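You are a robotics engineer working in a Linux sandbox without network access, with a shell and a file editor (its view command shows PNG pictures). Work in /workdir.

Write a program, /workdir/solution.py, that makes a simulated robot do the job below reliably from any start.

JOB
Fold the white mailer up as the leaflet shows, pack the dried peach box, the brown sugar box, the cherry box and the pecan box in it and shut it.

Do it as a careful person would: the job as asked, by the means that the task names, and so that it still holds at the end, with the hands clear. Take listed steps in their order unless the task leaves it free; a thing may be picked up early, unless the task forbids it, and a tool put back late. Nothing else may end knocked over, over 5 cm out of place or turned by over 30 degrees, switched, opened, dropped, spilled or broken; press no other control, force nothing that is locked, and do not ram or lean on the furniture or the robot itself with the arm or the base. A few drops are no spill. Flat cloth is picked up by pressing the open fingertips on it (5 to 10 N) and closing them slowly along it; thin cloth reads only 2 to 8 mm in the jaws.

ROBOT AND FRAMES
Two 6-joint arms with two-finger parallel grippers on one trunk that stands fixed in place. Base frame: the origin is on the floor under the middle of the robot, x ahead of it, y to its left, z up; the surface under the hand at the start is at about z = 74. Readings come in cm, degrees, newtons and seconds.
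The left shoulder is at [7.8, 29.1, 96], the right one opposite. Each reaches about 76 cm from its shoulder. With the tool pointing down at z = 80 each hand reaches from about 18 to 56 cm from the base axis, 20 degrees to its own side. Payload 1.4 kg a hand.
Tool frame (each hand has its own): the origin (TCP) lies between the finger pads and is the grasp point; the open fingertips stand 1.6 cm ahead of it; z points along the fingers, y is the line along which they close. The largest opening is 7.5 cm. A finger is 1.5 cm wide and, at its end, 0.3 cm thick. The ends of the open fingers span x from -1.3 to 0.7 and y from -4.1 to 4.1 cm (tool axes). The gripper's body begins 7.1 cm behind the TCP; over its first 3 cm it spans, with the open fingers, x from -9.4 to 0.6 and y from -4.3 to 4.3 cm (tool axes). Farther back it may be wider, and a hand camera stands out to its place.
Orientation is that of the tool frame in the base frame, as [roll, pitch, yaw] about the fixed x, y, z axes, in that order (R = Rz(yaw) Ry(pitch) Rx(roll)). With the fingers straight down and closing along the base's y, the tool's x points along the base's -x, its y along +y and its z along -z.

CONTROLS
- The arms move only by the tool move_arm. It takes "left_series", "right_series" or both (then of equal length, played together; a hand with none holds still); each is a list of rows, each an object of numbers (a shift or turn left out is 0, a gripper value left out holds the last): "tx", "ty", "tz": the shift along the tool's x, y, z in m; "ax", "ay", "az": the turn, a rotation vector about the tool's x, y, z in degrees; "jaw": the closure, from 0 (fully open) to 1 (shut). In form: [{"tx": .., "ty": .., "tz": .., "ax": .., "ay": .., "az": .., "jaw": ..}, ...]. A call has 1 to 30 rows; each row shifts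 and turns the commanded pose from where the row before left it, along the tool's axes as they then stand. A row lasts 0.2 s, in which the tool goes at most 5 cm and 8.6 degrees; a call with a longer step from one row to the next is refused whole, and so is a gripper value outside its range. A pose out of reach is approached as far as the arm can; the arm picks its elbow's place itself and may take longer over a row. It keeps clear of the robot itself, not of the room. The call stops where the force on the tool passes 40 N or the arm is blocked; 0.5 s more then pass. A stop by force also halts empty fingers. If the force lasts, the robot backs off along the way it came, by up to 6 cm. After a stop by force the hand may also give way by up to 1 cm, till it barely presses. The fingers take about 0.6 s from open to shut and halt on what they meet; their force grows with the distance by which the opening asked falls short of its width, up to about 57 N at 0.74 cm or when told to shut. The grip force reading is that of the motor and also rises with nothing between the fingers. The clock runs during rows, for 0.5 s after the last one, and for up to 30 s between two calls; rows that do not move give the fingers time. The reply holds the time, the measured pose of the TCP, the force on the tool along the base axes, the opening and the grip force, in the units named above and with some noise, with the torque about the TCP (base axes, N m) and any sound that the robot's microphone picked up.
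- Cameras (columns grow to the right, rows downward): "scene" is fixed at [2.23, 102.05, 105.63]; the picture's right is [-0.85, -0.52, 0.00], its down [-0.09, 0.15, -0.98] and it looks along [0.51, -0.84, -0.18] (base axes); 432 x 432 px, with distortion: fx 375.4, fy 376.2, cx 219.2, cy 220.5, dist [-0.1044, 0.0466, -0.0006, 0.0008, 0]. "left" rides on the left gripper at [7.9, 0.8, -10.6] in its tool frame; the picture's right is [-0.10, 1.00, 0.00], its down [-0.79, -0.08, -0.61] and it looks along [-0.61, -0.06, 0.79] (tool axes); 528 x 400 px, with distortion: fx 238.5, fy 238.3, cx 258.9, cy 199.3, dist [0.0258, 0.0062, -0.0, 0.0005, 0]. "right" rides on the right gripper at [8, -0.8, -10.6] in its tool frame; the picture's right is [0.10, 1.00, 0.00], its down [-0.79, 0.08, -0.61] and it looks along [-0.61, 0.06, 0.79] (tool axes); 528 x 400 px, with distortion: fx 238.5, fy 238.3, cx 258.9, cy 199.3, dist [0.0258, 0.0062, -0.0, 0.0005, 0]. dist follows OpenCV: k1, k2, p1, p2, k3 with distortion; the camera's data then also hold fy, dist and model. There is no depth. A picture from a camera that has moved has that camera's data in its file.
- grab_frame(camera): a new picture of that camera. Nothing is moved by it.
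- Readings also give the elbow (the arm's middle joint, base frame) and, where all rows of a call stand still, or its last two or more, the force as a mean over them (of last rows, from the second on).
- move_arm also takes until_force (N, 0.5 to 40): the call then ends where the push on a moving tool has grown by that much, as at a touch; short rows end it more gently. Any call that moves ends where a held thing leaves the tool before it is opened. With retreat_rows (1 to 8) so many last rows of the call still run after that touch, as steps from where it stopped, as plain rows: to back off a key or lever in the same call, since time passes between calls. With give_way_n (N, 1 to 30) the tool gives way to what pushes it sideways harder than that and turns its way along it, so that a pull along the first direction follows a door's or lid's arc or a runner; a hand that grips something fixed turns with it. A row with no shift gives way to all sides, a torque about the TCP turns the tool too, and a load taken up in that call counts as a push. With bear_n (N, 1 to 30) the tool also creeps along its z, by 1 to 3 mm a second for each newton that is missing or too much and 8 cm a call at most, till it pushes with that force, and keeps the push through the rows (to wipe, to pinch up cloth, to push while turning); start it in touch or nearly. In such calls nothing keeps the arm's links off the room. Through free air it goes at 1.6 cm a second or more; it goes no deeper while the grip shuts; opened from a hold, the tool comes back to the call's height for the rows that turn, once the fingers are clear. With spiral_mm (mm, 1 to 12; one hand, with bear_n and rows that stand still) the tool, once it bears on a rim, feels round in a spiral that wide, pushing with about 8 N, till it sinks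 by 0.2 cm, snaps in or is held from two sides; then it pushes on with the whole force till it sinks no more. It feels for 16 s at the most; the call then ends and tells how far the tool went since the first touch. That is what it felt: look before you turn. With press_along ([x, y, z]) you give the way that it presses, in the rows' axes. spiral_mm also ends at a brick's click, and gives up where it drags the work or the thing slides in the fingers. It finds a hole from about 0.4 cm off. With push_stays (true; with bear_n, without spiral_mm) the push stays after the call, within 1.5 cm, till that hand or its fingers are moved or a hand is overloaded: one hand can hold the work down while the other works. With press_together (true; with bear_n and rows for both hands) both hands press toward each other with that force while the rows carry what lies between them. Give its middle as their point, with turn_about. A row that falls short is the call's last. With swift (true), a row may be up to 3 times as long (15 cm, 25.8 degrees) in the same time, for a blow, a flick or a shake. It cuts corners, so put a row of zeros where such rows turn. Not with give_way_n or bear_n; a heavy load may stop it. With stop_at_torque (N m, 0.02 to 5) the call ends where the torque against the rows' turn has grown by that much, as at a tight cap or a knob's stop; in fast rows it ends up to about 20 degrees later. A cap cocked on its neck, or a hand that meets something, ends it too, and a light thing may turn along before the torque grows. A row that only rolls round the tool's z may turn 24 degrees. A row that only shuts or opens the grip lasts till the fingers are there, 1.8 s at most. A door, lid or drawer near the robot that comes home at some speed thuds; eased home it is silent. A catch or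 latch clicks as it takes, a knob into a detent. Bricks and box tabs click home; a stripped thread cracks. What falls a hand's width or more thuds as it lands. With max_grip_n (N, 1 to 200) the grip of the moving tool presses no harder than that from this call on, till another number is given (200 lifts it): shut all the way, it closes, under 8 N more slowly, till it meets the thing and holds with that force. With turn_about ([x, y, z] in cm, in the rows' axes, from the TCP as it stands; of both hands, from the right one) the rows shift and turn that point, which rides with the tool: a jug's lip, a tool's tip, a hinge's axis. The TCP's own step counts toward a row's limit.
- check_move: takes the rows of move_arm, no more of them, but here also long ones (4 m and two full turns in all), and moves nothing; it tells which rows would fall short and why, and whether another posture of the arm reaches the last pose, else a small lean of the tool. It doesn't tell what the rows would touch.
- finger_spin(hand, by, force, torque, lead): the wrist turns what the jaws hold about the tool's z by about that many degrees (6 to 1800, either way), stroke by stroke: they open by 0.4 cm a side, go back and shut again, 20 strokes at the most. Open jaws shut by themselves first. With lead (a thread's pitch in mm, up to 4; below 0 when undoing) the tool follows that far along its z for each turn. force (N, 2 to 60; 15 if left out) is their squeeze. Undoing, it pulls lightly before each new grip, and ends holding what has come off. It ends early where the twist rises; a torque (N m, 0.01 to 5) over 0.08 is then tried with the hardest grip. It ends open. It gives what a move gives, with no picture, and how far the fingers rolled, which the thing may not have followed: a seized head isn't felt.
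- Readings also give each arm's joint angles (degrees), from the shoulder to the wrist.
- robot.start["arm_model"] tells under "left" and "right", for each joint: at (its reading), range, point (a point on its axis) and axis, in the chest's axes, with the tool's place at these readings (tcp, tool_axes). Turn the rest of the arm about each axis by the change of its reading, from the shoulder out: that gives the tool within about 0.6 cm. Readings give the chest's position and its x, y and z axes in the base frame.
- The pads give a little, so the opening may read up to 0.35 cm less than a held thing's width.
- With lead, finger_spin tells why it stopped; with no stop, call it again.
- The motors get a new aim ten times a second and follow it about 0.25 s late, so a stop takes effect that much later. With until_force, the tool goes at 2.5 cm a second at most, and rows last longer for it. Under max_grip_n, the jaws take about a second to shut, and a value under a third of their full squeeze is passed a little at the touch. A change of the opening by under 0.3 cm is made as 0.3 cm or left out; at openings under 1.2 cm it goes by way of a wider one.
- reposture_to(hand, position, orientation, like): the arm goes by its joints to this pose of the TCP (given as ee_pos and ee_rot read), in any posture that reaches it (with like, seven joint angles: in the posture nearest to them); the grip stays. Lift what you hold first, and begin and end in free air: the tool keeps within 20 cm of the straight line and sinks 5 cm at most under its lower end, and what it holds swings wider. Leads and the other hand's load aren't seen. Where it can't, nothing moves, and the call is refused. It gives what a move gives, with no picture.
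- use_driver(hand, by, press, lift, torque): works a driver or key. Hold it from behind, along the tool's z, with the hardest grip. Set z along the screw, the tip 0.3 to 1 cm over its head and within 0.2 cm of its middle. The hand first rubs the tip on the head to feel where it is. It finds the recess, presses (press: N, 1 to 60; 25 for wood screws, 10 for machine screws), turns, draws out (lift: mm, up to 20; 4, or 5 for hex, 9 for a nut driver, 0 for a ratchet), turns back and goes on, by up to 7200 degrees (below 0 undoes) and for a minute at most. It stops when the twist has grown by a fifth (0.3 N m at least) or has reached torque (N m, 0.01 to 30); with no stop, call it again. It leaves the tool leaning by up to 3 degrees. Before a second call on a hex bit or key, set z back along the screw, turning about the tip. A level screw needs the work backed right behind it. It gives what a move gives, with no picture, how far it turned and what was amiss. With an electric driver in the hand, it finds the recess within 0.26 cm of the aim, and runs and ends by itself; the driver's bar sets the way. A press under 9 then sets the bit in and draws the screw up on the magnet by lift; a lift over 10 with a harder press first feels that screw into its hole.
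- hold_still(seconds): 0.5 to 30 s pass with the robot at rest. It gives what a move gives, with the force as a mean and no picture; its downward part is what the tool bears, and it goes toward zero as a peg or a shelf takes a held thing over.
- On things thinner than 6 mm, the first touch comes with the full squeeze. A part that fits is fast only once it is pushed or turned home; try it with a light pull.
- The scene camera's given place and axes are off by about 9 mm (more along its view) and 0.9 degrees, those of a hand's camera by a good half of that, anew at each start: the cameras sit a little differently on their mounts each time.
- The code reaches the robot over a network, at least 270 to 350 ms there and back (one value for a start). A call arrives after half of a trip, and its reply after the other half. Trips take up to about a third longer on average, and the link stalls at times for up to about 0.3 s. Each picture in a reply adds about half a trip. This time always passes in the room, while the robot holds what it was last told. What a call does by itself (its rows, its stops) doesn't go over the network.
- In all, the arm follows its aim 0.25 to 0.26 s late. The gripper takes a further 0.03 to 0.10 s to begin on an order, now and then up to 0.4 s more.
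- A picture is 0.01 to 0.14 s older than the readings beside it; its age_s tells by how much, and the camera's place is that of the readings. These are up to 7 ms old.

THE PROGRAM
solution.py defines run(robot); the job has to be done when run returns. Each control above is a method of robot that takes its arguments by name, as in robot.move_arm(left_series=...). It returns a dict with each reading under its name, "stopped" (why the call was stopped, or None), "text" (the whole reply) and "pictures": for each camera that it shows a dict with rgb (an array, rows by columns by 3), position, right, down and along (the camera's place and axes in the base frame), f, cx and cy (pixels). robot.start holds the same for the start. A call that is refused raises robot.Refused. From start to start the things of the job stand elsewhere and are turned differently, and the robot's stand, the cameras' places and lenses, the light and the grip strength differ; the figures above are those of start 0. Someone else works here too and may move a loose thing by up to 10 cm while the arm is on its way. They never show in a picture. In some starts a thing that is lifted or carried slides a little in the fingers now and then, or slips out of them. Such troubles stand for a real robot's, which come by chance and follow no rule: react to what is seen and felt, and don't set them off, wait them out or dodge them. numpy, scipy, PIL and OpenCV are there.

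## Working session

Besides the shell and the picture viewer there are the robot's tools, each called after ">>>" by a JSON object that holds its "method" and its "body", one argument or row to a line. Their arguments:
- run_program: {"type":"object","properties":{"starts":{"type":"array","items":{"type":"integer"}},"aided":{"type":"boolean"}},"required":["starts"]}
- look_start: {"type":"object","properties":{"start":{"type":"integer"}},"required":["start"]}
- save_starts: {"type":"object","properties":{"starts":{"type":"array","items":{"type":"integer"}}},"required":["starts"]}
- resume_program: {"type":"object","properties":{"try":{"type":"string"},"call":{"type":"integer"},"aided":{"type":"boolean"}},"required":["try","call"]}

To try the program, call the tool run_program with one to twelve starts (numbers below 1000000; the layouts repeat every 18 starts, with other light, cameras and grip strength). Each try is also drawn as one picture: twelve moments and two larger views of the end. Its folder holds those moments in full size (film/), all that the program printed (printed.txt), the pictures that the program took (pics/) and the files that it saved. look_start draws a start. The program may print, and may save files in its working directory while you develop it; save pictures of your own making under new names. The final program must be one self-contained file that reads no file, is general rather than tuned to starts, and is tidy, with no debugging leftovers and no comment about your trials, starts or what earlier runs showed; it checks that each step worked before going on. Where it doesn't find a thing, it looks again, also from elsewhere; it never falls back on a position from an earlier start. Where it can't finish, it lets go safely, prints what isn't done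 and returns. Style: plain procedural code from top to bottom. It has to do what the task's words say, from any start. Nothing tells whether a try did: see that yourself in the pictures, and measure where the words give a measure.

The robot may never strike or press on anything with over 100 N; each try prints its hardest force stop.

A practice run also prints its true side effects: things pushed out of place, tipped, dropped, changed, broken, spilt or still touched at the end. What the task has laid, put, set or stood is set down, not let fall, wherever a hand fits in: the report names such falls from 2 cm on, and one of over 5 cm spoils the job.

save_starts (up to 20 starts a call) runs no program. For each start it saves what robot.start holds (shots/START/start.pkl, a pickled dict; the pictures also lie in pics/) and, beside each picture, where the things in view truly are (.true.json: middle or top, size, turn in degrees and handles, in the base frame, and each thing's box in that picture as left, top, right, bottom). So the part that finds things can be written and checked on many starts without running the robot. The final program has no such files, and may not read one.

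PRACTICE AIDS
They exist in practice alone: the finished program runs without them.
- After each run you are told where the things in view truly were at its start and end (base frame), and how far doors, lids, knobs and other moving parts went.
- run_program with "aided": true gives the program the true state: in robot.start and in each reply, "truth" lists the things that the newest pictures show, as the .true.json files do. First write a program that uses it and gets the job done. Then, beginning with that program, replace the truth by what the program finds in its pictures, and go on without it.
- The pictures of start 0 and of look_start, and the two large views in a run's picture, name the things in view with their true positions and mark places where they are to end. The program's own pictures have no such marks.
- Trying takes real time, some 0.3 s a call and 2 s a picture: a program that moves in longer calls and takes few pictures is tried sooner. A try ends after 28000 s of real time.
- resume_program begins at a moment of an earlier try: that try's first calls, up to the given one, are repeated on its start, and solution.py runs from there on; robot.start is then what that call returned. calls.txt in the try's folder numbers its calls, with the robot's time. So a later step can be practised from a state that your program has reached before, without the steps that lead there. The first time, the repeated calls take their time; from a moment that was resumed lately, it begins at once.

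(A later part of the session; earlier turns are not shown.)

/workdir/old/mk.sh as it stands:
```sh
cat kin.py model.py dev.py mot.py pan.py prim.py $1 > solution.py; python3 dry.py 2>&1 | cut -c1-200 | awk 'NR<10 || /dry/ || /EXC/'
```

```bash
cd /workdir; ls; cp -r src old/src_086; wc -l src/*; cat mk.sh g.sh o.sh ed.py
```

```text
BX.pkl
CAL.pkl
V.pkl
an.py
bx.py
cal1.py
dev.py
dry.py
ed.py
fit0.py
g.sh
kin.py
lab.py
lk.py
mk.sh
model.py
mont.py
mot.py
o.sh
o.txt
old
pan.py
pics
prim.py
prim_v1.py
pv.py
q.py
runs
shots
show.py
solution.py
src
start0
t4.py
t5.py
t6.py
t7.py
t8.py
tt.py
v
x0.py
x1.py
x2.py
  179 src/a_base.py
  198 src/b_motion.py
   98 src/c_mailer.py
  233 src/d_calib.py
   76 src/dev.py
   77 src/e_goods.py
  147 src/f_handling.py
  193 src/g_look.py
  312 src/h_walls.py
   34 src/i_pack.py
  152 src/j_lid.py
   73 src/k_job.py
 1772 total
cat src/[a-z]_*.py src/dev.py $1 > solution.py; python3 dry.py $2 2>&1 | cut -c1-200 | awk 'NR<25 || /END/ || /EXC/'
# usage: g.sh RUNPREFIX regex
for d in /workdir/runs/$1*; do grep -E "$2" $d/o.txt | sed "s/^/$(echo $d | sed 's/.*start//'): /" | cut -c1-${3:-170}; done
n=$(ls /workdir/runs | tail -1 | cut -c1-3); for d in /workdir/runs/${n}_*; do echo "# $d" | cut -c17-; cat $d/o.txt; done
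def rep(f,a,b,n=1):
    s=open('src/'+f).read(); assert s.count(a)>=1 and (n==0 or s.count(a)==n),(f,a,s.count(a)); open('src/'+f,'w').write(s.replace(a,b))
def cut(f,a,b,new):
    s=open('src/'+f).read(); i=s.index(a); j=s.index(b,i+1) if b else len(s); open('src/'+f,'w').write(s[:i]+new+s[j:])
```

```bash
cd /workdir; cat src/a_base.py src/b_motion.py src/c_mailer.py
```

```text
"""Folds the white mailer, packs the four boxes in it and shuts it.

The arms are soft and their readings are off, so they are first calibrated on the flat blank. After that every
step is followed by a look with both hand cameras, and is repeated if the mailer is not as it should be.
Lengths are in cm, angles in degrees, forces in N and torques in N cm. A pose is a pair (position, rotation).
"""
import re
from contextlib import suppress
from types import SimpleNamespace

import cv2
import numpy as np
from scipy.ndimage import map_coordinates
from scipy.optimize import least_squares
from scipy.spatial.transform import Rotation

HANDS = ('left', 'right')
SIDE = {'left': 1, 'right': -1}
OTHER = {'left': 'right', 'right': 'left'}
TABLE = 74.0
UP = np.array([0, 0, 1.0])
DOWN = np.diag([-1.0, 1, -1])
TIP = np.array([0, 0, 1.6])
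OPEN = 7.5
TRIES = 3
TRUNK, TRUNK_HEIGHTS = 15.0, (7.5, 13.5)  # how far forward the robot's own trunk reaches, and how high over the table


class Trouble(Exception):
    """A step did not go as planned and may be tried again."""


class Unfinished(Exception):
    """The job cannot be carried on."""


# ---------------------------------------------------------------- geometry

def rot_x(angle):
    c, s = np.cos(np.radians(angle)), np.sin(np.radians(angle))
    return np.array([[1, 0, 0], [0, c, -s], [0, s, c]])


def rot_y(angle):
    c, s = np.cos(np.radians(angle)), np.sin(np.radians(angle))
    return np.array([[c, 0, s], [0, 1, 0], [-s, 0, c]])


def rot_z(angle):
    c, s = np.cos(np.radians(angle)), np.sin(np.radians(angle))
    return np.array([[c, -s, 0], [s, c, 0], [0, 0, 1]])


def sin(angle):
    return np.sin(np.radians(angle))


def cos(angle):
    return np.cos(np.radians(angle))


def norm(vectors):
    return np.linalg.norm(vectors, axis=-1)


def turned(vector):
    return cv2.Rodrigues(np.radians(np.array(vector, float)))[0]


def turn_vector(rotation):
    return Rotation.from_matrix(rotation).as_rotvec(degrees=True)


def mirror(hand):
    """Motions are written for the left hand; this reflects them for the right one."""
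    return np.diag([1.0, SIDE[hand], 1])


def steps_needed(start, end, shift, turn):
    angle = norm(turn_vector(start[1].T @ end[1]))
    return int(max(1, np.ceil(norm(end[0] - start[0]) / shift), np.ceil(angle / turn)))


def between(start, end, count):
    """Evenly spaced poses after start, up to end."""
    turn = turn_vector(start[1].T @ end[1])
    return [(start[0] + (end[0] - start[0]) * t, start[1] @ turned(turn * t)) for t in np.arange(1, count + 1) / count]


def through(keys, count):
    """Interpolates a list of key values, with count steps from each to the next."""
    return [step for a, b in zip(keys, keys[1:]) for step in np.linspace(a, b, count + 1)[1:]]


# ---------------------------------------------------------------- the arms

UPPER_ARM, FOREARM, ELBOW_BEND, WRIST, HAND, CRANK = 26.4, 25.224, 13.76, 7.39, 16.64, 4.40
LIMITS = np.array([[-148, 173], [-88, 118], [18, 175], [-88, 88], [12, 168], [-118, 118]], float)
STIFFNESS = np.array([80, 80, 80, 10, 10, 10.0])  # of the joints, N m per radian
FRICTION = np.array([.32, 1.15, .87, .82, .8, .75])  # of the joints, as an angle

# What the readings miss, and its spread: joint offsets (6), sag under load (4), play (6),
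# shift and turn of the arm's base (3, 3), shift and turn of the hand's camera (3, 3).
USUAL_ERRORS = np.r_[0, 0, 0, 1, 0, 0, .05, .05, .5, .6, [-.08] * 6, [0] * 12]
ERROR_SPREAD = np.r_[.6, .6, .6, 1.5, 1.5, 2.5, .06, .12, .3, .3, [.05] * 6,
                     .6, .4, .6, .4, .7, .1, .4, .4, .5, .4, .4, .4]


def shoulder(hand):
    return np.array([6, 30 * SIDE[hand], 96.0])


def skeleton(hand, joints):
    """The tool's pose, with a point on each joint's axis and that axis."""
    side, base = SIDE[hand], shoulder(hand)
    plane = rot_z(-side * joints[0])
    upper = base + plane @ [2, 0, 0]
    elbow = upper + plane @ rot_y(joints[1]) @ [0, 0, UPPER_ARM]
    wrist = elbow + plane @ rot_y(joints[1] + joints[2] - ELBOW_BEND) @ [0, 0, FOREARM]
    pitched = plane @ rot_y(joints[1] + joints[2] + joints[3])
    knuckle = wrist + pitched @ [0, 0, WRIST]
    tool = pitched @ rot_x(-side * (joints[4] - 90)) @ rot_z(-side * joints[5])
    points = np.array([base, upper, elbow, wrist, knuckle, knuckle])
    axes = np.array([-side * UP, plane[:, 1], plane[:, 1], plane[:, 1], -side * pitched[:, 0], -side * tool[:, 2]])
    return knuckle + tool @ [CRANK, 0, HAND], tool, points, axes


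def forward(hand, joints):
    return skeleton(hand, joints)[:2]


def inverse(hand, pose):
    """Joint angles for a pose. Beyond the arm's reach, the elbow's angle falls below its limit."""
    side = SIDE[hand]
    knuckle = pose[0] - pose[1] @ [CRANK, 0, HAND] - shoulder(hand)
    heading = np.degrees(np.arctan2(knuckle[1], knuckle[0]))
    tool = rot_z(-heading) @ pose[1]
    pitch = np.degrees(np.arctan2(tool[0, 2], tool[2, 2])) % 360
    rest = rot_y(-pitch) @ tool
    roll, spin = np.degrees(np.arctan2([-rest[1, 2], -rest[0, 1]], [rest[2, 2], rest[0, 0]]))
    out, up = norm(knuckle[:2]) - 2 - WRIST * sin(pitch), knuckle[2] - WRIST * cos(pitch)
    stretch = (out ** 2 + up ** 2 - UPPER_ARM ** 2 - FOREARM ** 2) / (2 * UPPER_ARM * FOREARM)
    bend = np.degrees(np.arccos(np.clip(stretch, -1, 1)))
    lean = np.degrees(np.arctan2(out, up) - np.arctan2(FOREARM * sin(bend), UPPER_ARM + FOREARM * cos(bend)))
    elbow = bend + ELBOW_BEND - 30 * max(stretch - 1, 0)
    return np.array([-side * heading, lean, elbow, pitch - lean - elbow, 90 - side * roll, -side * spin])


def margin(hand, pose):
    """How far the joints stay from their limits at a pose."""
    joints = inverse(hand, pose)
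    return min((joints - LIMITS[:, 0]).min(), (LIMITS[:, 1] - joints).min())


def weight_torques(hand, joints):
    _, tool, points, axes = skeleton(hand, joints)
    masses = np.array([0, 1.47, .98, .47, .4, .6])[:, None]
    centres = np.array([points[0], *(points[1:4] + points[2:5]) / 2, *(points[4] + np.outer([3, 8], tool[:, 2]))])
    levers = np.cumsum((masses * centres)[::-1], 0)[::-1] - np.cumsum(masses[::-1], 0)[::-1] * points
    return .0981 * (levers[:, 0] * axes[:, 1] - levers[:, 1] * axes[:, 0])


def push_torques(hand, joints, push):
    """Joint torques for a force and a torque (six numbers) at the fingertips."""
    position, tool, points, axes = skeleton(hand, joints)
    return (np.cross(axes, position + tool @ TIP - points) @ push[:3] + axes @ push[3:]) / 100


def true_pose(hand, joints, sense, errors, torques):
    """Where the tool really is, for joint readings and the sense in which each joint last moved."""
    position, tool = forward(hand, joints + errors[:6] + np.r_[0, errors[6:10], 0] * torques + errors[10:16] * sense)
    tilt = turned(errors[19:22])
    return shoulder(hand) + tilt @ (position - shoulder(hand)) + errors[16:19], tilt @ tool


def true_camera(tool, mount, errors):
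    return tool[0] + tool[1] @ (mount[0] + errors[22:25]), tool[1] @ turned(errors[25:28]) @ mount[1]


# ---------------------------------------------------------------- moving

LINK = SimpleNamespace(robot=None, reply=None, heard='', adrift=False)
ARM = {hand: SimpleNamespace() for hand in HANDS}


def read_pose(hand):
    angles = LINK.reply[hand + '_ee_rot']
    return np.array(LINK.reply[hand + '_ee_pos'], float), Rotation.from_euler('xyz', angles, degrees=True).as_matrix()


def opening(hand):
    return LINK.reply[hand + '_width']


def camera_pose(picture):
    left, _, right = np.linalg.svd(np.array([picture['right'], picture['down'], picture['along']]).T)
    return np.array(picture['position'], float), left @ right


def connect(robot):
    LINK.robot, LINK.reply, LINK.heard, LINK.adrift = robot, robot.start, '', False
    for hand, arm in ARM.items():
        tool, camera = read_pose(hand), camera_pose(robot.start['pictures'][hand])
        arm.mount = tool[1].T @ (camera[0] - tool[0]), tool[1].T @ camera[1]
        arm.errors = USUAL_ERRORS
        arm.white = -.27  # the tint of white card in this hand's camera
        arm.width = opening(hand)
        adopt_reading(hand)


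def adopt_reading(hand):
    """Takes the pose that is read as the commanded one, as the robot does after a stop."""
    arm = ARM[hand]
    arm.command = read_pose(hand)
    arm.aim, arm.sense, arm.push = inverse(hand, arm.command), np.zeros(6), np.zeros(6)
    arm.pose = loaded_pose(hand, arm.aim, arm.push)


def loaded_pose(hand, joints, push):
    arm = ARM[hand]
    joints = joints - np.r_[.05, arm.errors[6:10], .6] * push_torques(hand, joints, push)
    return true_pose(hand, joints, arm.sense, arm.errors, weight_torques(hand, joints))


def lag(hand, joints):
    """By how much friction keeps each joint short of its command. The shoulder's grows with its load."""
    sense, load = ARM[hand].sense, weight_torques(hand, joints)[1] - 6.3
    return FRICTION * sense + np.eye(6)[1] * (load * (.13 * sense[1] - .08) - .15)


def felt_force(hand):
    """The force with which the fingertips push, from how far the joints trail their commands."""
    arm, joints = ARM[hand], inverse(hand, read_pose(hand))
    trailing = inverse(hand, arm.command) - joints - lag(hand, joints)
    give = np.degrees([push_torques(hand, joints, unit) / STIFFNESS for unit in np.eye(6)[:3]])
    return np.linalg.lstsq((give / FRICTION).T, trailing / FRICTION, rcond=None)[0]


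def present_pose(hand):
    push = np.r_[felt_force(hand), 0, 0, 0] * ARM[hand].push.any()
    return loaded_pose(hand, inverse(hand, read_pose(hand)), push)


def command_for(hand, pose, push):
    """The command that brings the tool to a pose while it pushes, allowing for sag, softness and friction."""
    arm, wanted = ARM[hand], np.clip(inverse(hand, pose), *LIMITS.T)
    joints = wanted - arm.errors[:6]
    for _ in range(3):
        joints = joints + np.clip(wanted - inverse(hand, loaded_pose(hand, joints, push)), -8, 8)
    aim = joints + np.degrees(push_torques(hand, joints, push) / STIFFNESS)
    arm.sense = np.clip(arm.sense + (aim - arm.aim) / .1, -1, 1)
    arm.aim, arm.pose, arm.push = aim, pose, push
    dev_joints(hand, joints, pose)  #D
    return forward(hand, np.clip(aim + lag(hand, joints), LIMITS[:, 0] + .5, LIMITS[:, 1] - .5))


def way(pose=None, width=None, push=None, pace=2.5, rows=None):
    """A waypoint. What is left out stays as it is; pace is the distance per row."""
    return SimpleNamespace(pose=pose, width=width, push=push, pace=pace, rows=rows)


def row(start, end, width=None):
    values = [*start[1].T @ (end[0] - start[0]) / 100, *turn_vector(start[1].T @ end[1])]
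    if width is not None:
        values.append(np.clip(1 - width / OPEN, 0, 1))
    return dict(zip(('tx', 'ty', 'tz', 'ax', 'ay', 'az', 'jaw'), map(float, values)))


def call_move(**arguments):
    """Calls move_arm and returns why it ended early, or an empty text."""
    LINK.reply = LINK.robot.move_arm(**arguments)
    lines = LINK.reply['text'].splitlines()
    LINK.heard += ' '.join(line for line in lines if 'heard' in line)
    reason = LINK.reply['stopped'] or ' '.join(line for line in lines if 'out of reach' in line)
    if reason:
        note('STOP ' + reason[:170])  #D
        LINK.adrift = True
        for hand in HANDS:
            adopt_reading(hand)
    return reason


def play(tracks, **options):
    """Plays lists of (command, width) for one or both hands together."""
    length = max(map(len, tracks.values()))
    coarse = {hand: [(ARM[hand].command, 0)] + track + track[-1:] * length for hand, track in tracks.items()}
    fine = {hand: [] for hand in tracks}
    for i in range(length):
        count = max(steps_needed(track[i][0], track[i + 1][0], 4.8, 8.4) for track in coarse.values())
        for hand, track in coarse.items():
            fine[hand] += [(pose, track[i + 1][1]) for pose in between(track[i][0], track[i + 1][0], count)]
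    while any(fine.values()):
        series = {}
        for hand, track in fine.items():
            starts = [ARM[hand].command] + [pose for pose, _ in track[:30]]
            series[hand + '_series'] = [row(start, *step) for start, step in zip(starts, track[:30])]
            ARM[hand].command = starts[-1]
        planned = {hand: dict(vars(ARM[hand])) for hand in HANDS}
        reason = call_move(**series, **options)
        if not reason:
            fine = {hand: track[30:] for hand, track in fine.items()}
        elif 'left the tool' in reason:
            # Card that gives way between closing jaws ends the call too. Grips are checked by their width.
            done = int(re.search(r'row (\d+)', reason + ' row 30')[1]) - 1
            for hand in HANDS:
                vars(ARM[hand]).update(planned[hand], command=read_pose(hand))
                fine[hand] = fine.get(hand, [])[done:] or [(planned[hand]['command'], ARM[hand].width)]
            return play(fine, **options)
        else:
            raise Trouble(reason)


def move(plans, **options):
    """Moves each hand in plans through its list of waypoints."""
    tracks = {hand: [] for hand in plans}
    for hand, ways in plans.items():
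        arm = ARM[hand]
        for goal in ways:
            end = goal.pose or arm.pose
            count = goal.rows or steps_needed(arm.pose, end, goal.pace, 5)
            pushes = through([arm.push, arm.push if goal.push is None else goal.push], count)
            arm.width = arm.width if goal.width is None else goal.width
            for pose, push in zip(between(arm.pose, end, count), pushes):
                tracks[hand].append((command_for(hand, pose, push), arm.width))
    dev_tracks(tracks)  #D
    play(tracks, **options)


def go(hand, *ways, **options):
    move({hand: ways}, **options)


def swing(hand, goal):
    """Waypoints that lead to a goal by turning each joint evenly; for long ways through free air."""
    ends = [inverse(hand, ARM[hand].pose), inverse(hand, goal.pose)]
    count = max(steps_needed(ARM[hand].pose, goal.pose, 3, 7), int(abs(ends[1] - ends[0]).max() / 7))
    poses = [forward(hand, joints) for joints in through(ends, count)[:-1]] + [goal.pose]
    return [way(pose, goal.width, np.zeros(6), rows=1 if i < count - 1 else 2) for i, pose in enumerate(poses)]


def rise(hand, height):
    position, rotation = ARM[hand].pose
    return way((position + height * UP, rotation))


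def back_off(hand, distance):
    position, rotation = ARM[hand].pose
    return way((position - distance * rotation[:, 2], rotation))


def let_go(hand, width):
    """Takes the strain out of the arm, so that it does not jump, and then opens the jaws."""
    arm, here = ARM[hand], read_pose(hand)
    poses = [arm.command] + between(arm.command, here, min(steps_needed(arm.command, here, 1, 2), 28)) + [here]
    rows = [row(a, b) for a, b in zip(poses, poses[1:])] + [row(here, here, width)]
    reason = call_move(**{hand + '_series': rows})
    adopt_reading(hand)
    arm.width = width
    if reason:
        go(hand, way(rows=3))
    else:
        arm.command = here


def wait(seconds):
    LINK.reply = LINK.robot.hold_still(seconds=seconds)


def regain_commands():
    """After a stop the robot's commanded poses are known only roughly; this sets them outright."""
    for hand in HANDS if LINK.adrift else ():
        position, rotation = ARM[hand].command
        angles = Rotation.from_matrix(rotation).as_euler('xyz', degrees=True)
        LINK.reply = LINK.robot.reposture_to(hand=hand, position=position.tolist(), orientation=angles.tolist())
    LINK.adrift = False


# ---------------------------------------------------------------- the mailer
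# Its frame lies in the middle of its floor, on the table, with x toward the lid and y to the left.

HALF = .14  # half the card's thickness
DEPTH, WIDTH, HEIGHT, LID, FLAP = 6.15, 9.83, 7.3, 12.0, 6.67  # depth and width count from the middle


def panel_table():
    """For each panel: the panel that it hangs on, a point and the axis of its crease, and its outline when flat."""
    def both_sides(points):
        return points + [(x, -y) for x, y in points[::-1]]

    def both_ends(points):
        return points + [(-x, y) for x, y in points[::-1]]

    notch = [(-12.7, -.7), (-12.43, 0), (-12.7, .7)]
    flap = [(25.45, 8.27), (29.82, 8.27), (30.97, 7.96), (31.81, 7.12), (32.12, 5.97)]
    table = {'floor': (None, (0, 0), (1, 0), both_sides([(-6.15, 9.83), (6.15, 9.83)])),
             'front': ('floor', (-6.15, 0), (0, 1), both_sides([(-13.43, 1), (-13.43, 9.5), (-6.15, 9.5)]) + notch),
             'back': ('floor', (6.15, 0), (0, -1), both_sides([(6.15, 9.5), (13.45, 9.5)])),
             'lid': ('back', (13.45, 0), (0, -1), both_sides([(13.45, 8.8), (25.45, 8.8)])),
             'flap': ('lid', (25.45, 0), (0, -1), both_sides(flap))}
    ear = [(6.4, 9.5), (6.4, 14.85), (6.8, 15.22), (11.65, 15.22), (13.03, 12.75), (13.2, 9.5)]
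    inner = [(5.87, 17.82), (5.6, 24.88), (4.3, 24.88), (4.2, 25.2), (2.2, 25.2), (2.1, 24.88)]
    wing = [(13.75, 8.66), (13.85, 9.8), (14.25, 10.9), (15, 12), (16, 13.05), (17.2, 14.1), (18.7, 15.11),
            (22.5, 15.11), (24.75, 8.66)]
    for side, sign in SIDE.items():
        for name, parent, outline in (('front ear', 'front', [(-x, y) for x, y in ear]),
                                      ('back ear', 'back', ear),
                                      ('outer', 'floor', both_ends([(6.29, 9.83), (6.29, 17.13)])),
                                      ('top', side + ' outer', both_ends([(6.1, 17.13), (5.87, 17.82)])),
                                      ('inner', side + ' top', both_ends(inner)),
                                      ('wing', 'lid', wing)):
            outline = [(x, sign * y) for x, y in outline]
            table[f'{side} {name}'] = (parent, outline[0], (sign, 0), outline)
    return table


PANELS = panel_table()
MAILER = dict.fromkeys(['x', 'y', 'yaw', *PANELS], 0.0)  # where it lies, and the angle of each crease


def frame(state):
    return np.array([state['x'], state['y'], TABLE]), rot_z(state['yaw'])


def panel_poses(state):
    """Shifts and rotations that take each panel from the flat blank to where it is."""
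    origin, rotation = frame(state)
    poses = {None: (origin + HALF * UP, rotation)}
    for name, (parent, crease, axis, _) in PANELS.items():
        fold = rot_x(axis[0] * state[name]) if axis[0] else rot_y(axis[1] * state[name])
        crease = np.array([*crease, 0.0])
        shift, rotation = poses[parent]
        poses[name] = shift + rotation @ (crease - fold @ crease), rotation @ fold
    return np.array([poses[name][0] for name in PANELS]), np.array([poses[name][1] for name in PANELS])


def base_push(hand, push):
    """Turns a force, or a force and a torque, from the mailer's frame into the robot's."""
    push, axes = np.r_[push, np.zeros(6)], frame(MAILER)[1] @ mirror(hand)
    return np.r_[axes @ push[:3], SIDE[hand] * axes @ push[3:6]]


def at(hand, point, attitude, tip=TIP, push=None, **more):
    """A waypoint that puts a point of the fingers (tip) on a point in the mailer's frame.

    The attitude is the hand's turn from pointing straight down. All is written for the left hand.
    """
    origin, axes = frame(MAILER)
    axes = axes @ mirror(hand)
    rotation = axes @ attitude @ DOWN @ mirror(hand)
    position = origin + axes @ point - rotation @ mirror(hand) @ tip
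    return way((position, rotation), push=None if push is None else base_push(hand, push), **more)


def press(hand, push, rows=3):
    return way(push=base_push(hand, push), rows=rows)


def where(hand, tip=TIP):
    """Where a point of the fingers is now, in the terms of at()."""
    origin, axes = frame(MAILER)
    position, rotation = present_pose(hand)
    return mirror(hand) @ axes.T @ (position + rotation @ mirror(hand) @ tip - origin)


def leaning(pitch=0, roll=0, spin=0):
    """An attitude: the hand spun about itself, then leant out to its own side (roll) and toward the robot (pitch)."""
    return rot_y(-pitch) @ rot_x(-roll) @ rot_z(spin)


def over_table(hand, x, y, z, pitch, roll, spin, **more):
    """A waypoint in the robot's frame, written for the left hand, with z counted from the table."""
    rotation = mirror(hand) @ leaning(pitch, roll, spin) @ DOWN @ mirror(hand)
    return way((mirror(hand) @ [x, y, TABLE + z], rotation), **more)
```

```bash
cd /workdir; cat src/d_calib.py src/e_goods.py src/f_handling.py
```

```text
# ---------------------------------------------------------------- pictures

def project(view, points, camera=None):
    """Pixels of points in the robot's frame."""
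    position, axes = camera or view.camera
    local = (np.asarray(points, float) - position) @ axes
    flat = np.clip(local[..., :2] / np.maximum(local[..., 2:], .5), -4, 4)
    radius = np.minimum((flat ** 2).sum(-1, keepdims=True), 2.5)
    return flat * (1 + view.bend[0] * radius + view.bend[1] * radius ** 2) * view.focus + view.centre


def on_level(view, pixels, height):
    """The points, at a height above the table, that pixels show."""
    seen = flat = (pixels - view.centre) / view.focus
    for _ in range(4):
        radius = (flat ** 2).sum(-1, keepdims=True)
        flat = seen / (1 + view.bend[0] * radius + view.bend[1] * radius ** 2)
    rays = np.c_[flat, np.ones(len(flat))] @ view.camera[1].T
    return view.camera[0] + rays * (TABLE + height - view.camera[0][2]) / np.minimum(rays[:, 2:], -.05)


def sample(image, pixels):
    return map_coordinates(image, [pixels[..., 1], pixels[..., 0]], order=1)


def free_pixels(view):
    """1 where the picture is not filled by the robot itself, else 0."""
    free = np.zeros(view.rgb.shape[:2], np.float32)
    free[2:330, 2:-2] = 1
    for hand, (tool, width) in view.hands.items():
        parts = [[(x, y, z) for x in (-9.6, .9) for y in (-4.7, 4.7) for z in (-5.5, -9)]]
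        for sign in (1, -1):
            parts.append([(x, sign * (width / 2 + y), z) for x, z, thick in
                          ((.8, 1.8, .5), (-.7, 1.8, .5), (-9.2, -5, 2.8), (.8, -5, 2.8), (.8, -1.2, 1.7))
                          for y in (-.2, thick)])
        if hand != view.hand:
            parts.append([(x, y, z) for x in (-8, 11) for y in (-3, 3) for z in (-9.5, -13.5)])
        for part in parts:
            points = tool[0] + np.array(part) @ tool[1].T
            if ((points - view.camera[0]) @ view.camera[1][:, 2]).min() > 1:
                cv2.fillConvexPoly(free, cv2.convexHull(project(view, points).astype(np.int32)), 0)
        links = [*skeleton(hand, inverse(hand, tool))[2][1:5], tool[0] + tool[1] @ [-CRANK, 0, -10]]
        for point in through(links, 8):
            depth = (point - view.camera[0]) @ view.camera[1][:, 2]
            if depth > 12:
                cv2.circle(free, project(view, point).astype(int).tolist(), int(4.5 * view.focus[0] / depth), 0, -1)
    return cv2.erode(free, np.ones((5, 5)))


def develop(view):
    """Works out, with the present calibration, where a picture was taken and what in it is white card."""
    view.hands = {hand: (true_pose(hand, joints, sense, ARM[hand].errors, torques), width)
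                  for hand, (joints, sense, torques, width) in view.readings.items()}
    arm = ARM[view.hand]
    view.camera = true_camera(view.hands[view.hand][0], arm.mount, arm.errors)
    view.free = free_pixels(view)
    view.card = np.clip((view.tint - arm.white + .26) / .12, -1, 1) * view.free
    return view


def photograph(hand):
    picture = LINK.robot.grab_frame(camera=hand)['pictures'][hand]
    camera, mount = camera_pose(picture), ARM[hand].mount
    rotation = camera[1] @ mount[1].T
    readings = {}
    for each, pose in ((hand, (camera[0] - rotation @ mount[0], rotation)), (OTHER[hand], read_pose(OTHER[hand]))):
        joints = inverse(each, pose)
        readings[each] = joints, ARM[each].sense, weight_torques(each, joints), opening(each)
    dev_view(hand, picture, readings)  #D
    return make_view(hand, picture, readings)


def make_view(hand, picture, readings):
    rgb = cv2.GaussianBlur(np.asarray(picture['rgb'], np.float32), (0, 0), .6)
    tint = cv2.GaussianBlur(np.log((rgb[..., 2] + 3) / (rgb[..., 0] + 3)), (0, 0), .6)
    return develop(SimpleNamespace(hand=hand, rgb=rgb, tint=tint, readings=readings, bend=picture['dist'][:2],
                                   focus=np.array([picture['f'], picture['fy']]),
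                                   centre=np.array([picture['cx'], picture['cy']])))


# ---------------------------------------------------------------- calibration on the flat blank

ASIDE = (30, 40, 24, 0, 10, 0)
CALIBRATION_POSES = [(30, 17, 12, 15, 10, -50), (40, 17, 9, 20, 45, -95), (40, 16, 9, -15, 45, -85),
                     (47, 21, 17, -10, 20, -110), (45, 13, 15, 5, -20, -95), (35, 7, 9, 35, 25, -30),
                     (27, 3, 15, -10, -10, -10), (40, -7, 17, -5, 10, 70), (46, 21, 14, -15, 40, 65),
                     (36, 16, 13, 10, 40, 105)]
STRAIGHT_EDGES = [(-13.43, 1.5, -13.43, 9), (-13.18, 10, -13.05, 12.3), (-12.8, 13.16, -11.86, 14.84),
                  (-11.3, 15.22, -7.3, 15.22), (-6.29, 15.6, -6.29, 16.9), (-5.87, 17.8, -5.62, 24.4),
                  (-1.6, 24.88, 1.6, 24.88), (5.62, 24.4, 5.87, 17.8), (6.29, 16.9, 6.29, 15.6),
                  (7.3, 15.22, 11.3, 15.22), (11.86, 14.84, 12.8, 13.16), (19.1, 15.11, 22.2, 15.11),
                  (22.7, 14.52, 24.55, 9.23), (26, 8.27, 29.6, 8.27), (32.12, 5.6, 32.12, 0)]


def blank_outline():
    """Points on the straight edges of the flat blank, and their outward normals."""
    points, normals = [], []
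    for x0, y0, x1, y1 in STRAIGHT_EDGES:
        length = np.hypot(x1 - x0, y1 - y0)
        for point in np.linspace((x0, y0, 0), (x1, y1, 0), max(3, int(length / .4))):
            for hand in HANDS:
                points.append(mirror(hand) @ point)
                normals.append(mirror(hand) @ [y0 - y1, x1 - x0, 0] / length)
    return np.array(points), np.array(normals)


def spot_blank(views):
    """A rough place of the flat blank, by matching its shape against the table as seen from above."""
    grid = np.dstack([*np.mgrid[-15:85:.5, -62:62:.5], np.full((200, 248), TABLE)])
    plan = sum(sample(view.card, project(view, grid)) * np.minimum(1, 30 / norm(grid - view.camera[0])) ** 3
               for view in views).astype(np.float32)
    best = (-np.inf,)
    for yaw in range(-66, 67, 3):
        shape = np.zeros((145, 145), np.float32)
        for *_, outline in PANELS.values():
            corners = np.array(outline) @ rot_z(yaw)[:2, :2].T * 2 + 72
            cv2.fillPoly(shape, [corners[:, ::-1].round().astype(np.int32)], 1)
        scores = cv2.matchTemplate(plan, 2 * shape - cv2.dilate(shape, np.ones((9, 9))), cv2.TM_CCORR)
        _, score, _, (column, line) = cv2.minMaxLoc(scores)
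        best = max(best, (score, *grid[line + 72, column + 72, :2], yaw))
    return dict(zip(('x', 'y', 'yaw'), best[1:]))


def trace_blank(view, place):
    """Finds the blank's outline in a picture. Returns its points, with their pixels and the normals there."""
    def shifted(change):
        return camera[0] + change[:3], turned(change[3:]) @ camera[1]

    def misses(change):
        return ((project(view, points[good], shifted(change)) - found[good]) * across[good]).sum(1)

    origin, axes = frame(place)
    camera = axes.T @ (view.camera[0] - origin), axes.T @ view.camera[1]
    points, normals = blank_outline()
    for span in (24, 16, 10, 6, 3, 3):
        points[:, 2] = np.where(((camera[0] - points) * normals).sum(1) > 0, 0, 2 * HALF)
        pixels = project(view, points, camera)
        across = (project(view, points + .05 * np.cross(normals, UP), camera) - pixels)[:, ::-1] * [1, -1]
        across /= norm(across)[:, None] + 1e-9
        offsets = np.arange(-span - 3, span + 3.01, .25)
        lines = pixels[:, None] + offsets[:, None] * across[:, None]
        blue, card = sample(view.rgb[..., 2], lines), sample(view.card, lines)
        drop = blue[:, 9:-15] - blue[:, 15:-9]
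        strength = drop * ((card[:, :-24] > .3) & (card[:, 24:] < -.3))
        peak = np.clip(strength.argmax(1), 2, drop.shape[1] - 3)
        before, top, after = (drop[np.arange(len(peak)), peak + i] for i in (-2, 0, 2))
        offset = offsets[12 + peak] + .5 * np.clip((after - before) / np.maximum(4 * top - 2 * before - 2 * after, 1e-6), -1, 1)
        found = pixels + offset[:, None] * across
        good = (strength.max(1) > 8) & (abs(offset) < span)
        change = least_squares(lambda x: np.r_[misses(x), x * (1 if span > 5 else .1)], np.zeros(6),
                               loss='cauchy', f_scale=span / 6).x
        close = abs(misses(change)) < .5
        camera = shifted(change)
    return points[good][close], found[good][close], across[good][close]


def fingertip_pixels(views, tips):
    """Where the dark fingertips are in pictures that show them against changing backgrounds."""
    image = np.percentile([view.rgb[..., 0] for view in views], 75, axis=0).astype(np.float32)
    pixels = []
    for left, top in project(views[0], tips, ARM[views[0].hand].mount).astype(int) - [24, 20]:
        patch = cv2.resize(image[top:top + 48, left:left + 48], None, fx=4, fy=4, interpolation=cv2.INTER_CUBIC)
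        dark = patch < (np.percentile(patch[-30:], 15) + np.percentile(patch[:40], 15)) / 2
        _, labels, sizes, _ = cv2.connectedComponentsWithStats(dark.astype(np.uint8))
        finger = labels == 1 + sizes[1:, cv2.CC_STAT_AREA].argmax()
        end = np.argmax(finger.sum(1) >= 10)
        pixels.append([left + (np.nonzero(finger[:end + 8])[1].mean() + .5) / 4 - .5, top + end / 4 - .5])
    return np.array(pixels)


def solve_calibration(views):
    """Fits the errors of both arms and the blank's place. Returns the share of the pictures that agree with them."""
    def unpack(x):
        return dict(zip(HANDS, USUAL_ERRORS + x[3:].reshape(2, -1) * ERROR_SPREAD)), dict(zip(place, x[:3]))

    def outline_misses(x):
        errors, blank = unpack(x)
        origin, axes = frame(blank)
        for view, (points, pixels, across) in traces:
            joints, sense, torques, _ = view.readings[view.hand]
            tool = true_pose(view.hand, joints, sense, errors[view.hand], torques)
            camera = true_camera(tool, ARM[view.hand].mount, errors[view.hand])
            yield ((project(view, origin + points @ axes.T, camera) - pixels) * across).sum(1)

    def tip_misses(x):
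        for hand, errors in unpack(x)[0].items():
            camera = true_camera((np.zeros(3), np.eye(3)), ARM[hand].mount, errors)
            yield (project(own[hand][0], tips, camera) - tip_pixels[hand]).ravel()

    def misses(x):
        return np.concatenate([x[3:], *(2 * m for m in tip_misses(x)), *(.4 * m for m in outline_misses(x))])

    own = {hand: [view for view in views if view.hand == hand] for hand in HANDS}
    tips = np.array([[.57, -3.92, 1.6], [.57, 3.92, 1.6], [.57, 0, 1.6]])
    tip_pixels = {hand: np.r_[fingertip_pixels(own[hand][::2], tips[:2]), fingertip_pixels(own[hand][1::2], tips[2:])]
                  for hand in HANDS}
    for hand in HANDS:
        ARM[hand].white = np.median(np.concatenate(
            [view.tint[(view.card > 0) & (view.rgb[..., 0] < 245) & (view.rgb[..., 2] > 60)] for view in own[hand]]))
    place = spot_blank([develop(view) for view in views])
    x = np.r_[list(place.values()), np.zeros(2 * len(USUAL_ERRORS))]
    for rough in (True, False):
        traces = [(view, trace_blank(develop(view), spot_blank([view]) if rough else MAILER)) for view in views]
        for scale in (8, 2) if rough else (2,):
            x = least_squares(misses, x, loss='cauchy', f_scale=scale, max_nfev=15).x
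        errors, blank = unpack(x)
        MAILER.update(blank)
        for hand in HANDS:
            ARM[hand].errors = errors[hand]
        rough or note('cal ' + f'{min(map(len, outline_misses(x)))} {max(np.median(abs(m)) for m in outline_misses(x)):.1f}' + f' tips {abs(np.array(list(tip_misses(x)))).max():.1f} x {abs(x[3:]).max():.1f}')  #D
    return np.mean([len(m) > 40 and np.median(abs(m)) < .7 for m in outline_misses(x)])


def stand_aside():
    move({hand: swing(hand, over_table(hand, *ASIDE)) for hand in HANDS})


def calibrate():
    """Looks at the flat blank from many postures, to learn what each arm's readings miss."""
    stand_aside()
    views = []
    for hand in HANDS:
        for i, pose in enumerate(CALIBRATION_POSES):
            go(hand, *swing(hand, over_table(hand, *pose, width=0 if i % 2 else OPEN)), way(rows=2))
            views.append(photograph(hand))
        go(hand, *swing(hand, over_table(hand, *ASIDE)))
    if solve_calibration(views) < .8:
        MAILER.update(x=0, y=0, yaw=0)
        for arm in ARM.values():
            arm.errors = USUAL_ERRORS
        raise Trouble('the pictures of the flat mailer do not agree')


# ---------------------------------------------------------------- finding the boxes

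LARGE, SMALL = (8.0, 5.2, 2.4), (6.8, 4.6, 2.1)
# The size of each box, and the hues between which the rim round its label lies.
GOODS = {'dried peach box': (LARGE, (17, 35)), 'brown sugar box': (LARGE, (17, 35)),
         'cherry box': (SMALL, (-12, 17)), 'pecan box': (SMALL, (35, 110))}
PLACES = {}  # x, y and yaw of each box, as last seen
RIM, LABEL = .2, .75  # how far from the edge of a box's top they are looked for


def rim_colour(view, size, place, top):
    """The hue and the vividness of a box's rim against its label, in terms that glare changes little."""
    def colours(inset):
        points = ring * np.divide(size, 2) - inset * np.trunc(ring)
        pixels = project(view, points @ rot_z(place[2]).T + [*place[:2], TABLE + top])
        return np.array([sample(view.rgb[..., i], pixels) + 1 for i in range(3)])

    ring = np.array([(a, b, 0) for s in (1, -1) for t in np.linspace(-.7, .7, 8) for a, b in ((s, t), (t, s))])
    red, green, blue = np.median(colours(RIM), 1) / np.percentile(colours(LABEL), 75, 1)
    return np.degrees(np.arctan2(green - blue, red - blue)), np.hypot(green - blue, red - blue) / max(1 - blue, .05)


def spot_labels(view, size, near, radius, base):
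    """Light rectangles in a darker rim that fit the top of a box: their contrast, size, x, y and yaw."""
    step, turn = (.2, 5) if radius > 3 else (.1, 2)
    reach = int((radius + 5) / step)
    grid = np.dstack([*np.mgrid[-reach:reach + 1, -reach:reach + 1] * step, np.zeros((2 * reach + 1,) * 2)])
    pixels = project(view, grid + [*near[:2], TABLE + base + size[2]])
    plan = np.dstack([np.log(sample(view.rgb[..., 2], pixels) + 8), sample(view.free, pixels)])
    found = []
    for yaw in range(0, 180, turn):
        image = cv2.warpAffine(plan, cv2.getRotationMatrix2D((reach, reach), -yaw, 1), plan.shape[:2])
        sides = []
        for axis in (0, 1):
            length = int(.36 * size[1 - axis] / step) * 2 + 1
            strips = cv2.blur(image, (1, length) if axis else (length, 1))
            for sign in (1, -1):
                label, rim = (np.roll(strips, sign * round((size[axis] / 2 - inset) / step), axis)
                              for inset in (LABEL, RIM))
                sides.append((label[..., 0] - rim[..., 0]) * (rim[..., 1] > .9))
        scores = (4 / np.sum(1 / np.maximum(sides, .01), axis=0) * (norm(grid) < radius)).astype(np.float32)
        for line, column in np.argwhere((scores > .35) & (scores == cv2.dilate(scores, np.ones((21, 21))))):
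            found.append((scores[line, column], size, *(near[:2] + (rot_z(yaw) @ grid[line, column])[:2]), yaw))
    return found


def spot_boxes(view, near, radius, base=0.0):
    """The boxes that lie within a radius, at a height."""
    seen, spots = [], []
    for rough in sorted(spot_labels(view, LARGE, near, radius, base) + spot_labels(view, SMALL, near, radius, base))[::-1]:
        if any(norm(np.subtract(rough[2:4], spot)) < 4 for spot in spots):
            continue
        spots.append(rough[2:4])
        exact = [max(spot_labels(view, size, rough[2:], 1, base), default=rough) for size in (SMALL, LARGE)]
        for score, size, *place in exact:
            hue, vividness = rim_colour(view, size, place, base + size[2])
            kinds = [kind for kind in GOODS.values() if kind[0] == size and kind[1][0] < hue < kind[1][1]]
            if kinds and vividness > .1 and score > .7 * max(exact)[0]:
                seen.append(SimpleNamespace(score=score, kind=kinds[0], place=np.array(place), vividness=vividness))
                break
    return seen


def match_boxes(seen, names):
    """Gives each name the clearest box of its kind that is not another box. Of two alike, the first is the more vivid."""
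    found = {}
    for kind in {GOODS[name] for name in names}:
        wanted, chosen = [name for name in names if GOODS[name] == kind], []
        taken = [place for name, place in PLACES.items() if GOODS[name] == kind and name not in names]
        for box in sorted(seen, key=lambda each: -each.score):
            if box.kind == kind and all(norm(box.place[:2] - place[:2]) > 4.5 for place in taken):
                chosen.append(box)
                taken.append(box.place)
        found.update(zip(wanted, sorted(chosen[:len(wanted)], key=lambda each: -each.vividness)))
    return found


# ---------------------------------------------------------------- handling the boxes

SURVEY_POSES = [(42, 42, 26, 5, 0, -90), (46, 18, 26, 15, 0, -90), (42, 30, 24, 25, 0, 0), (38, 42, 20, 10, 0, 0),
                (34, 30, 22, 0, -15, -60), (44, 16, 22, 35, 0, 0), (30, 18, 24, 0, 0, -90)]
GRIP_HEIGHT, GRIP_FORCE = .9, 15
PACKING_PITCH = {LARGE: 20, SMALL: 2}  # so that the hand fits into the mailer


def require(condition, complaint):
    if not condition:
        raise Trouble(complaint)


def survey(names):
    """Looks over the table from one pose after another, until the named boxes are seen clearly."""
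    seen = []
    for pose in SURVEY_POSES:
        move({hand: swing(hand, over_table(hand, *pose, width=0)) for hand in HANDS})
        for hand in HANDS:
            seen += spot_boxes(photograph(hand), (47, 27 * SIDE[hand]), 34)
        found = match_boxes(seen, names)
        if sum(box.score > .6 for box in found.values()) == len(names):
            break
    for name in names:
        require(name in found, f'the {name} is not to be seen')
        PLACES[name] = found[name].place


def hand_for(name):
    return 'left' if PLACES[name][1] > 0 else 'right'


def grip_pose(place, pitch, lift=0.0):
    rotation = rot_z(place[2]) @ leaning(pitch) @ DOWN
    return np.array([*place[:2], TABLE + GRIP_HEIGHT + lift]) - rotation @ TIP, rotation


def choose_grip(hand, place, pitches):
    """The first pitch, with the better of the two yaws, at which a hand reaches a box well. None if there is none."""
    def ease(yaw):
        poses = [grip_pose([*place[:2], yaw], pitch, lift) for lift in (0, 10)]
        corners = poses[0][0] + np.array([(11, 2, -13), (11, -2, -13), (-9.4, 4, -8), (-9.4, -4, -8)]) @ poses[0][1].T
        return min(*(margin(hand, pose) for pose in poses), 6 * (corners[:, 0].min() - TRUNK))

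    for pitch in pitches:
        yaw = max(place[2], place[2] + 180, key=ease)
        if ease(yaw) > 9:
            return yaw, pitch
    return None


def look_at_box(hand, name, base=0.0):
    """Looks from the hand's present pose, and if need be from beside it. Returns how far the box is from where it was."""
    position, rotation = ARM[hand].pose
    for lean in (0, 14, -14):
        go(hand, way((position + rotation @ [0, .15 * lean, -.2 * abs(lean)], rotation @ rot_x(lean))), way(rows=1))
        box = match_boxes(spot_boxes(photograph(hand), PLACES[name], 13, base), [name]).get(name)
        box and box.score > .7 or note(f'see {name[:6]} {box and box.score}')  #D
        if box and box.score > .5:
            moved, PLACES[name] = norm(box.place[:2] - PLACES[name][:2]), box.place
            moved > 3 and note(f'see {name[:6]} moved {moved:.1f}')  #D
            return moved
    raise Trouble(f'the {name} is not where it was')


def pull_closer(hand, name):
    """Hooks the shut fingers over a box that lies too far off, and draws it toward the shoulder."""
    def hook(beyond, height, **more):
        x, y, yaw = PLACES[name]
        outward = rot_z(np.degrees(np.arctan2(y - shoulder(hand)[1], x - shoulder(hand)[0])))
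        rotation = outward @ mirror(hand) @ leaning(52, 0, -90) @ DOWN @ mirror(hand)
        edge = .5 / max(abs(outward[:, 0] @ rot_z(yaw)) / GOODS[name][0])
        point = [x, y, TABLE + height] + outward[:, 0] * (edge + beyond)
        return way((point - rotation @ [-1, 0, 1.6], rotation), **more)

    go(hand, *swing(hand, hook(-14, 10, width=0)))
    look_at_box(hand, name)
    go(hand, hook(2, 10, pace=1.5))
    go(hand, hook(2, 1, pace=1), hook(-13, 1, pace=1), hook(-12, 5), hook(-24, 11))
    PLACES[name][:2] += (hook(-13, 0).pose[0] - hook(2, 0).pose[0])[:2]
    look_at_box(hand, name)


def pick_up(name, pitches):
    """Grips a box across its width. Returns the hand and the pitch that it took."""
    for _ in range(5):
        hand = hand_for(name)
        grip = choose_grip(hand, PLACES[name], pitches)
        if grip is None:
            require(norm(PLACES[name][:2] - shoulder(hand)[:2]) > 40, f'the {name} lies too close to be gripped')
            pull_closer(hand, name)
            continue
        yaw, pitch = grip
        go(hand, *swing(hand, way(grip_pose([*PLACES[name][:2], yaw], pitch, 7), OPEN)))
        if look_at_box(hand, name) < 3:
            break
    else:
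        raise Trouble(f'the {name} cannot be reached')
    place = [*PLACES[name][:2], yaw + (PLACES[name][2] - yaw + 90) % 180 - 90]
    go(hand, way(grip_pose(place, pitch, 3), GOODS[name][0][1] + 2, rows=3), way(grip_pose(place, pitch), pace=.7),
       way(width=0, rows=6), max_grip_n=GRIP_FORCE)
    carry(hand, name, rise(hand, 1.5))
    return hand, pitch


def carry(hand, name, *ways):
    go(hand, *ways)
    require(abs(opening(hand) + .1 - GOODS[name][0][1]) < .45, f'the {name} is not in the hand')


def set_down(hand, name, pose):
    """Lowers a box until it bears on what is under it, and lets go."""
    carry(hand, name, way((pose[0] + 1.5 * UP, pose[1]), pace=1.5))
    go(hand, way(pose, pace=.4), press(hand, -2 * UP))
    let_go(hand, GOODS[name][0][1] + .7)
    go(hand, rise(hand, 10), max_grip_n=200)


def is_parked(name):
    x, y, _ = place = PLACES[name]
    return abs(y) > 36.5 and x < 53 and choose_grip(hand_for(name), place, [PACKING_PITCH[GOODS[name][0]]]) is not None


def parking_place(name, pitch):
    """A free place beside the room that the folding takes."""
    def crowding(place):
        boxes = min(norm(place[:2] - other[:2]) for each, other in PLACES.items() if each != name)
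        card = norm(place[:2] - outline[:, :2]).min()
        return 10 * max(11 - boxes, 0) + 10 * max(6 - card, 0) + abs(place[1]) + .2 * abs(place[0] - (43 if GOODS[name][0] == LARGE else 32))

    origin, axes = frame(MAILER)
    outline = origin + blank_outline()[0] @ axes.T
    nearest = 36 if max(pitch, PACKING_PITCH[GOODS[name][0]]) > 10 else 30
    return min((np.array([x, y * SIDE[hand_for(name)], 0]) for x in range(nearest, 47) for y in range(39, 45)), key=crowding)


def park(name):
    hand, pitch = pick_up(name, (2, 20, 32, -12) if PLACES[name][0] < 52 else (20, 32))
    goal = parking_place(name, pitch)
    goal[2] = 0 if choose_grip(hand, goal, [pitch]) else -60 * SIDE[hand]
    carry(hand, name, rise(hand, 2.5))
    carry(hand, name, *swing(hand, way(grip_pose(goal, pitch, 4))))
    PLACES[name] = goal
    set_down(hand, name, grip_pose(goal, pitch))
    look_at_box(hand, name)
```

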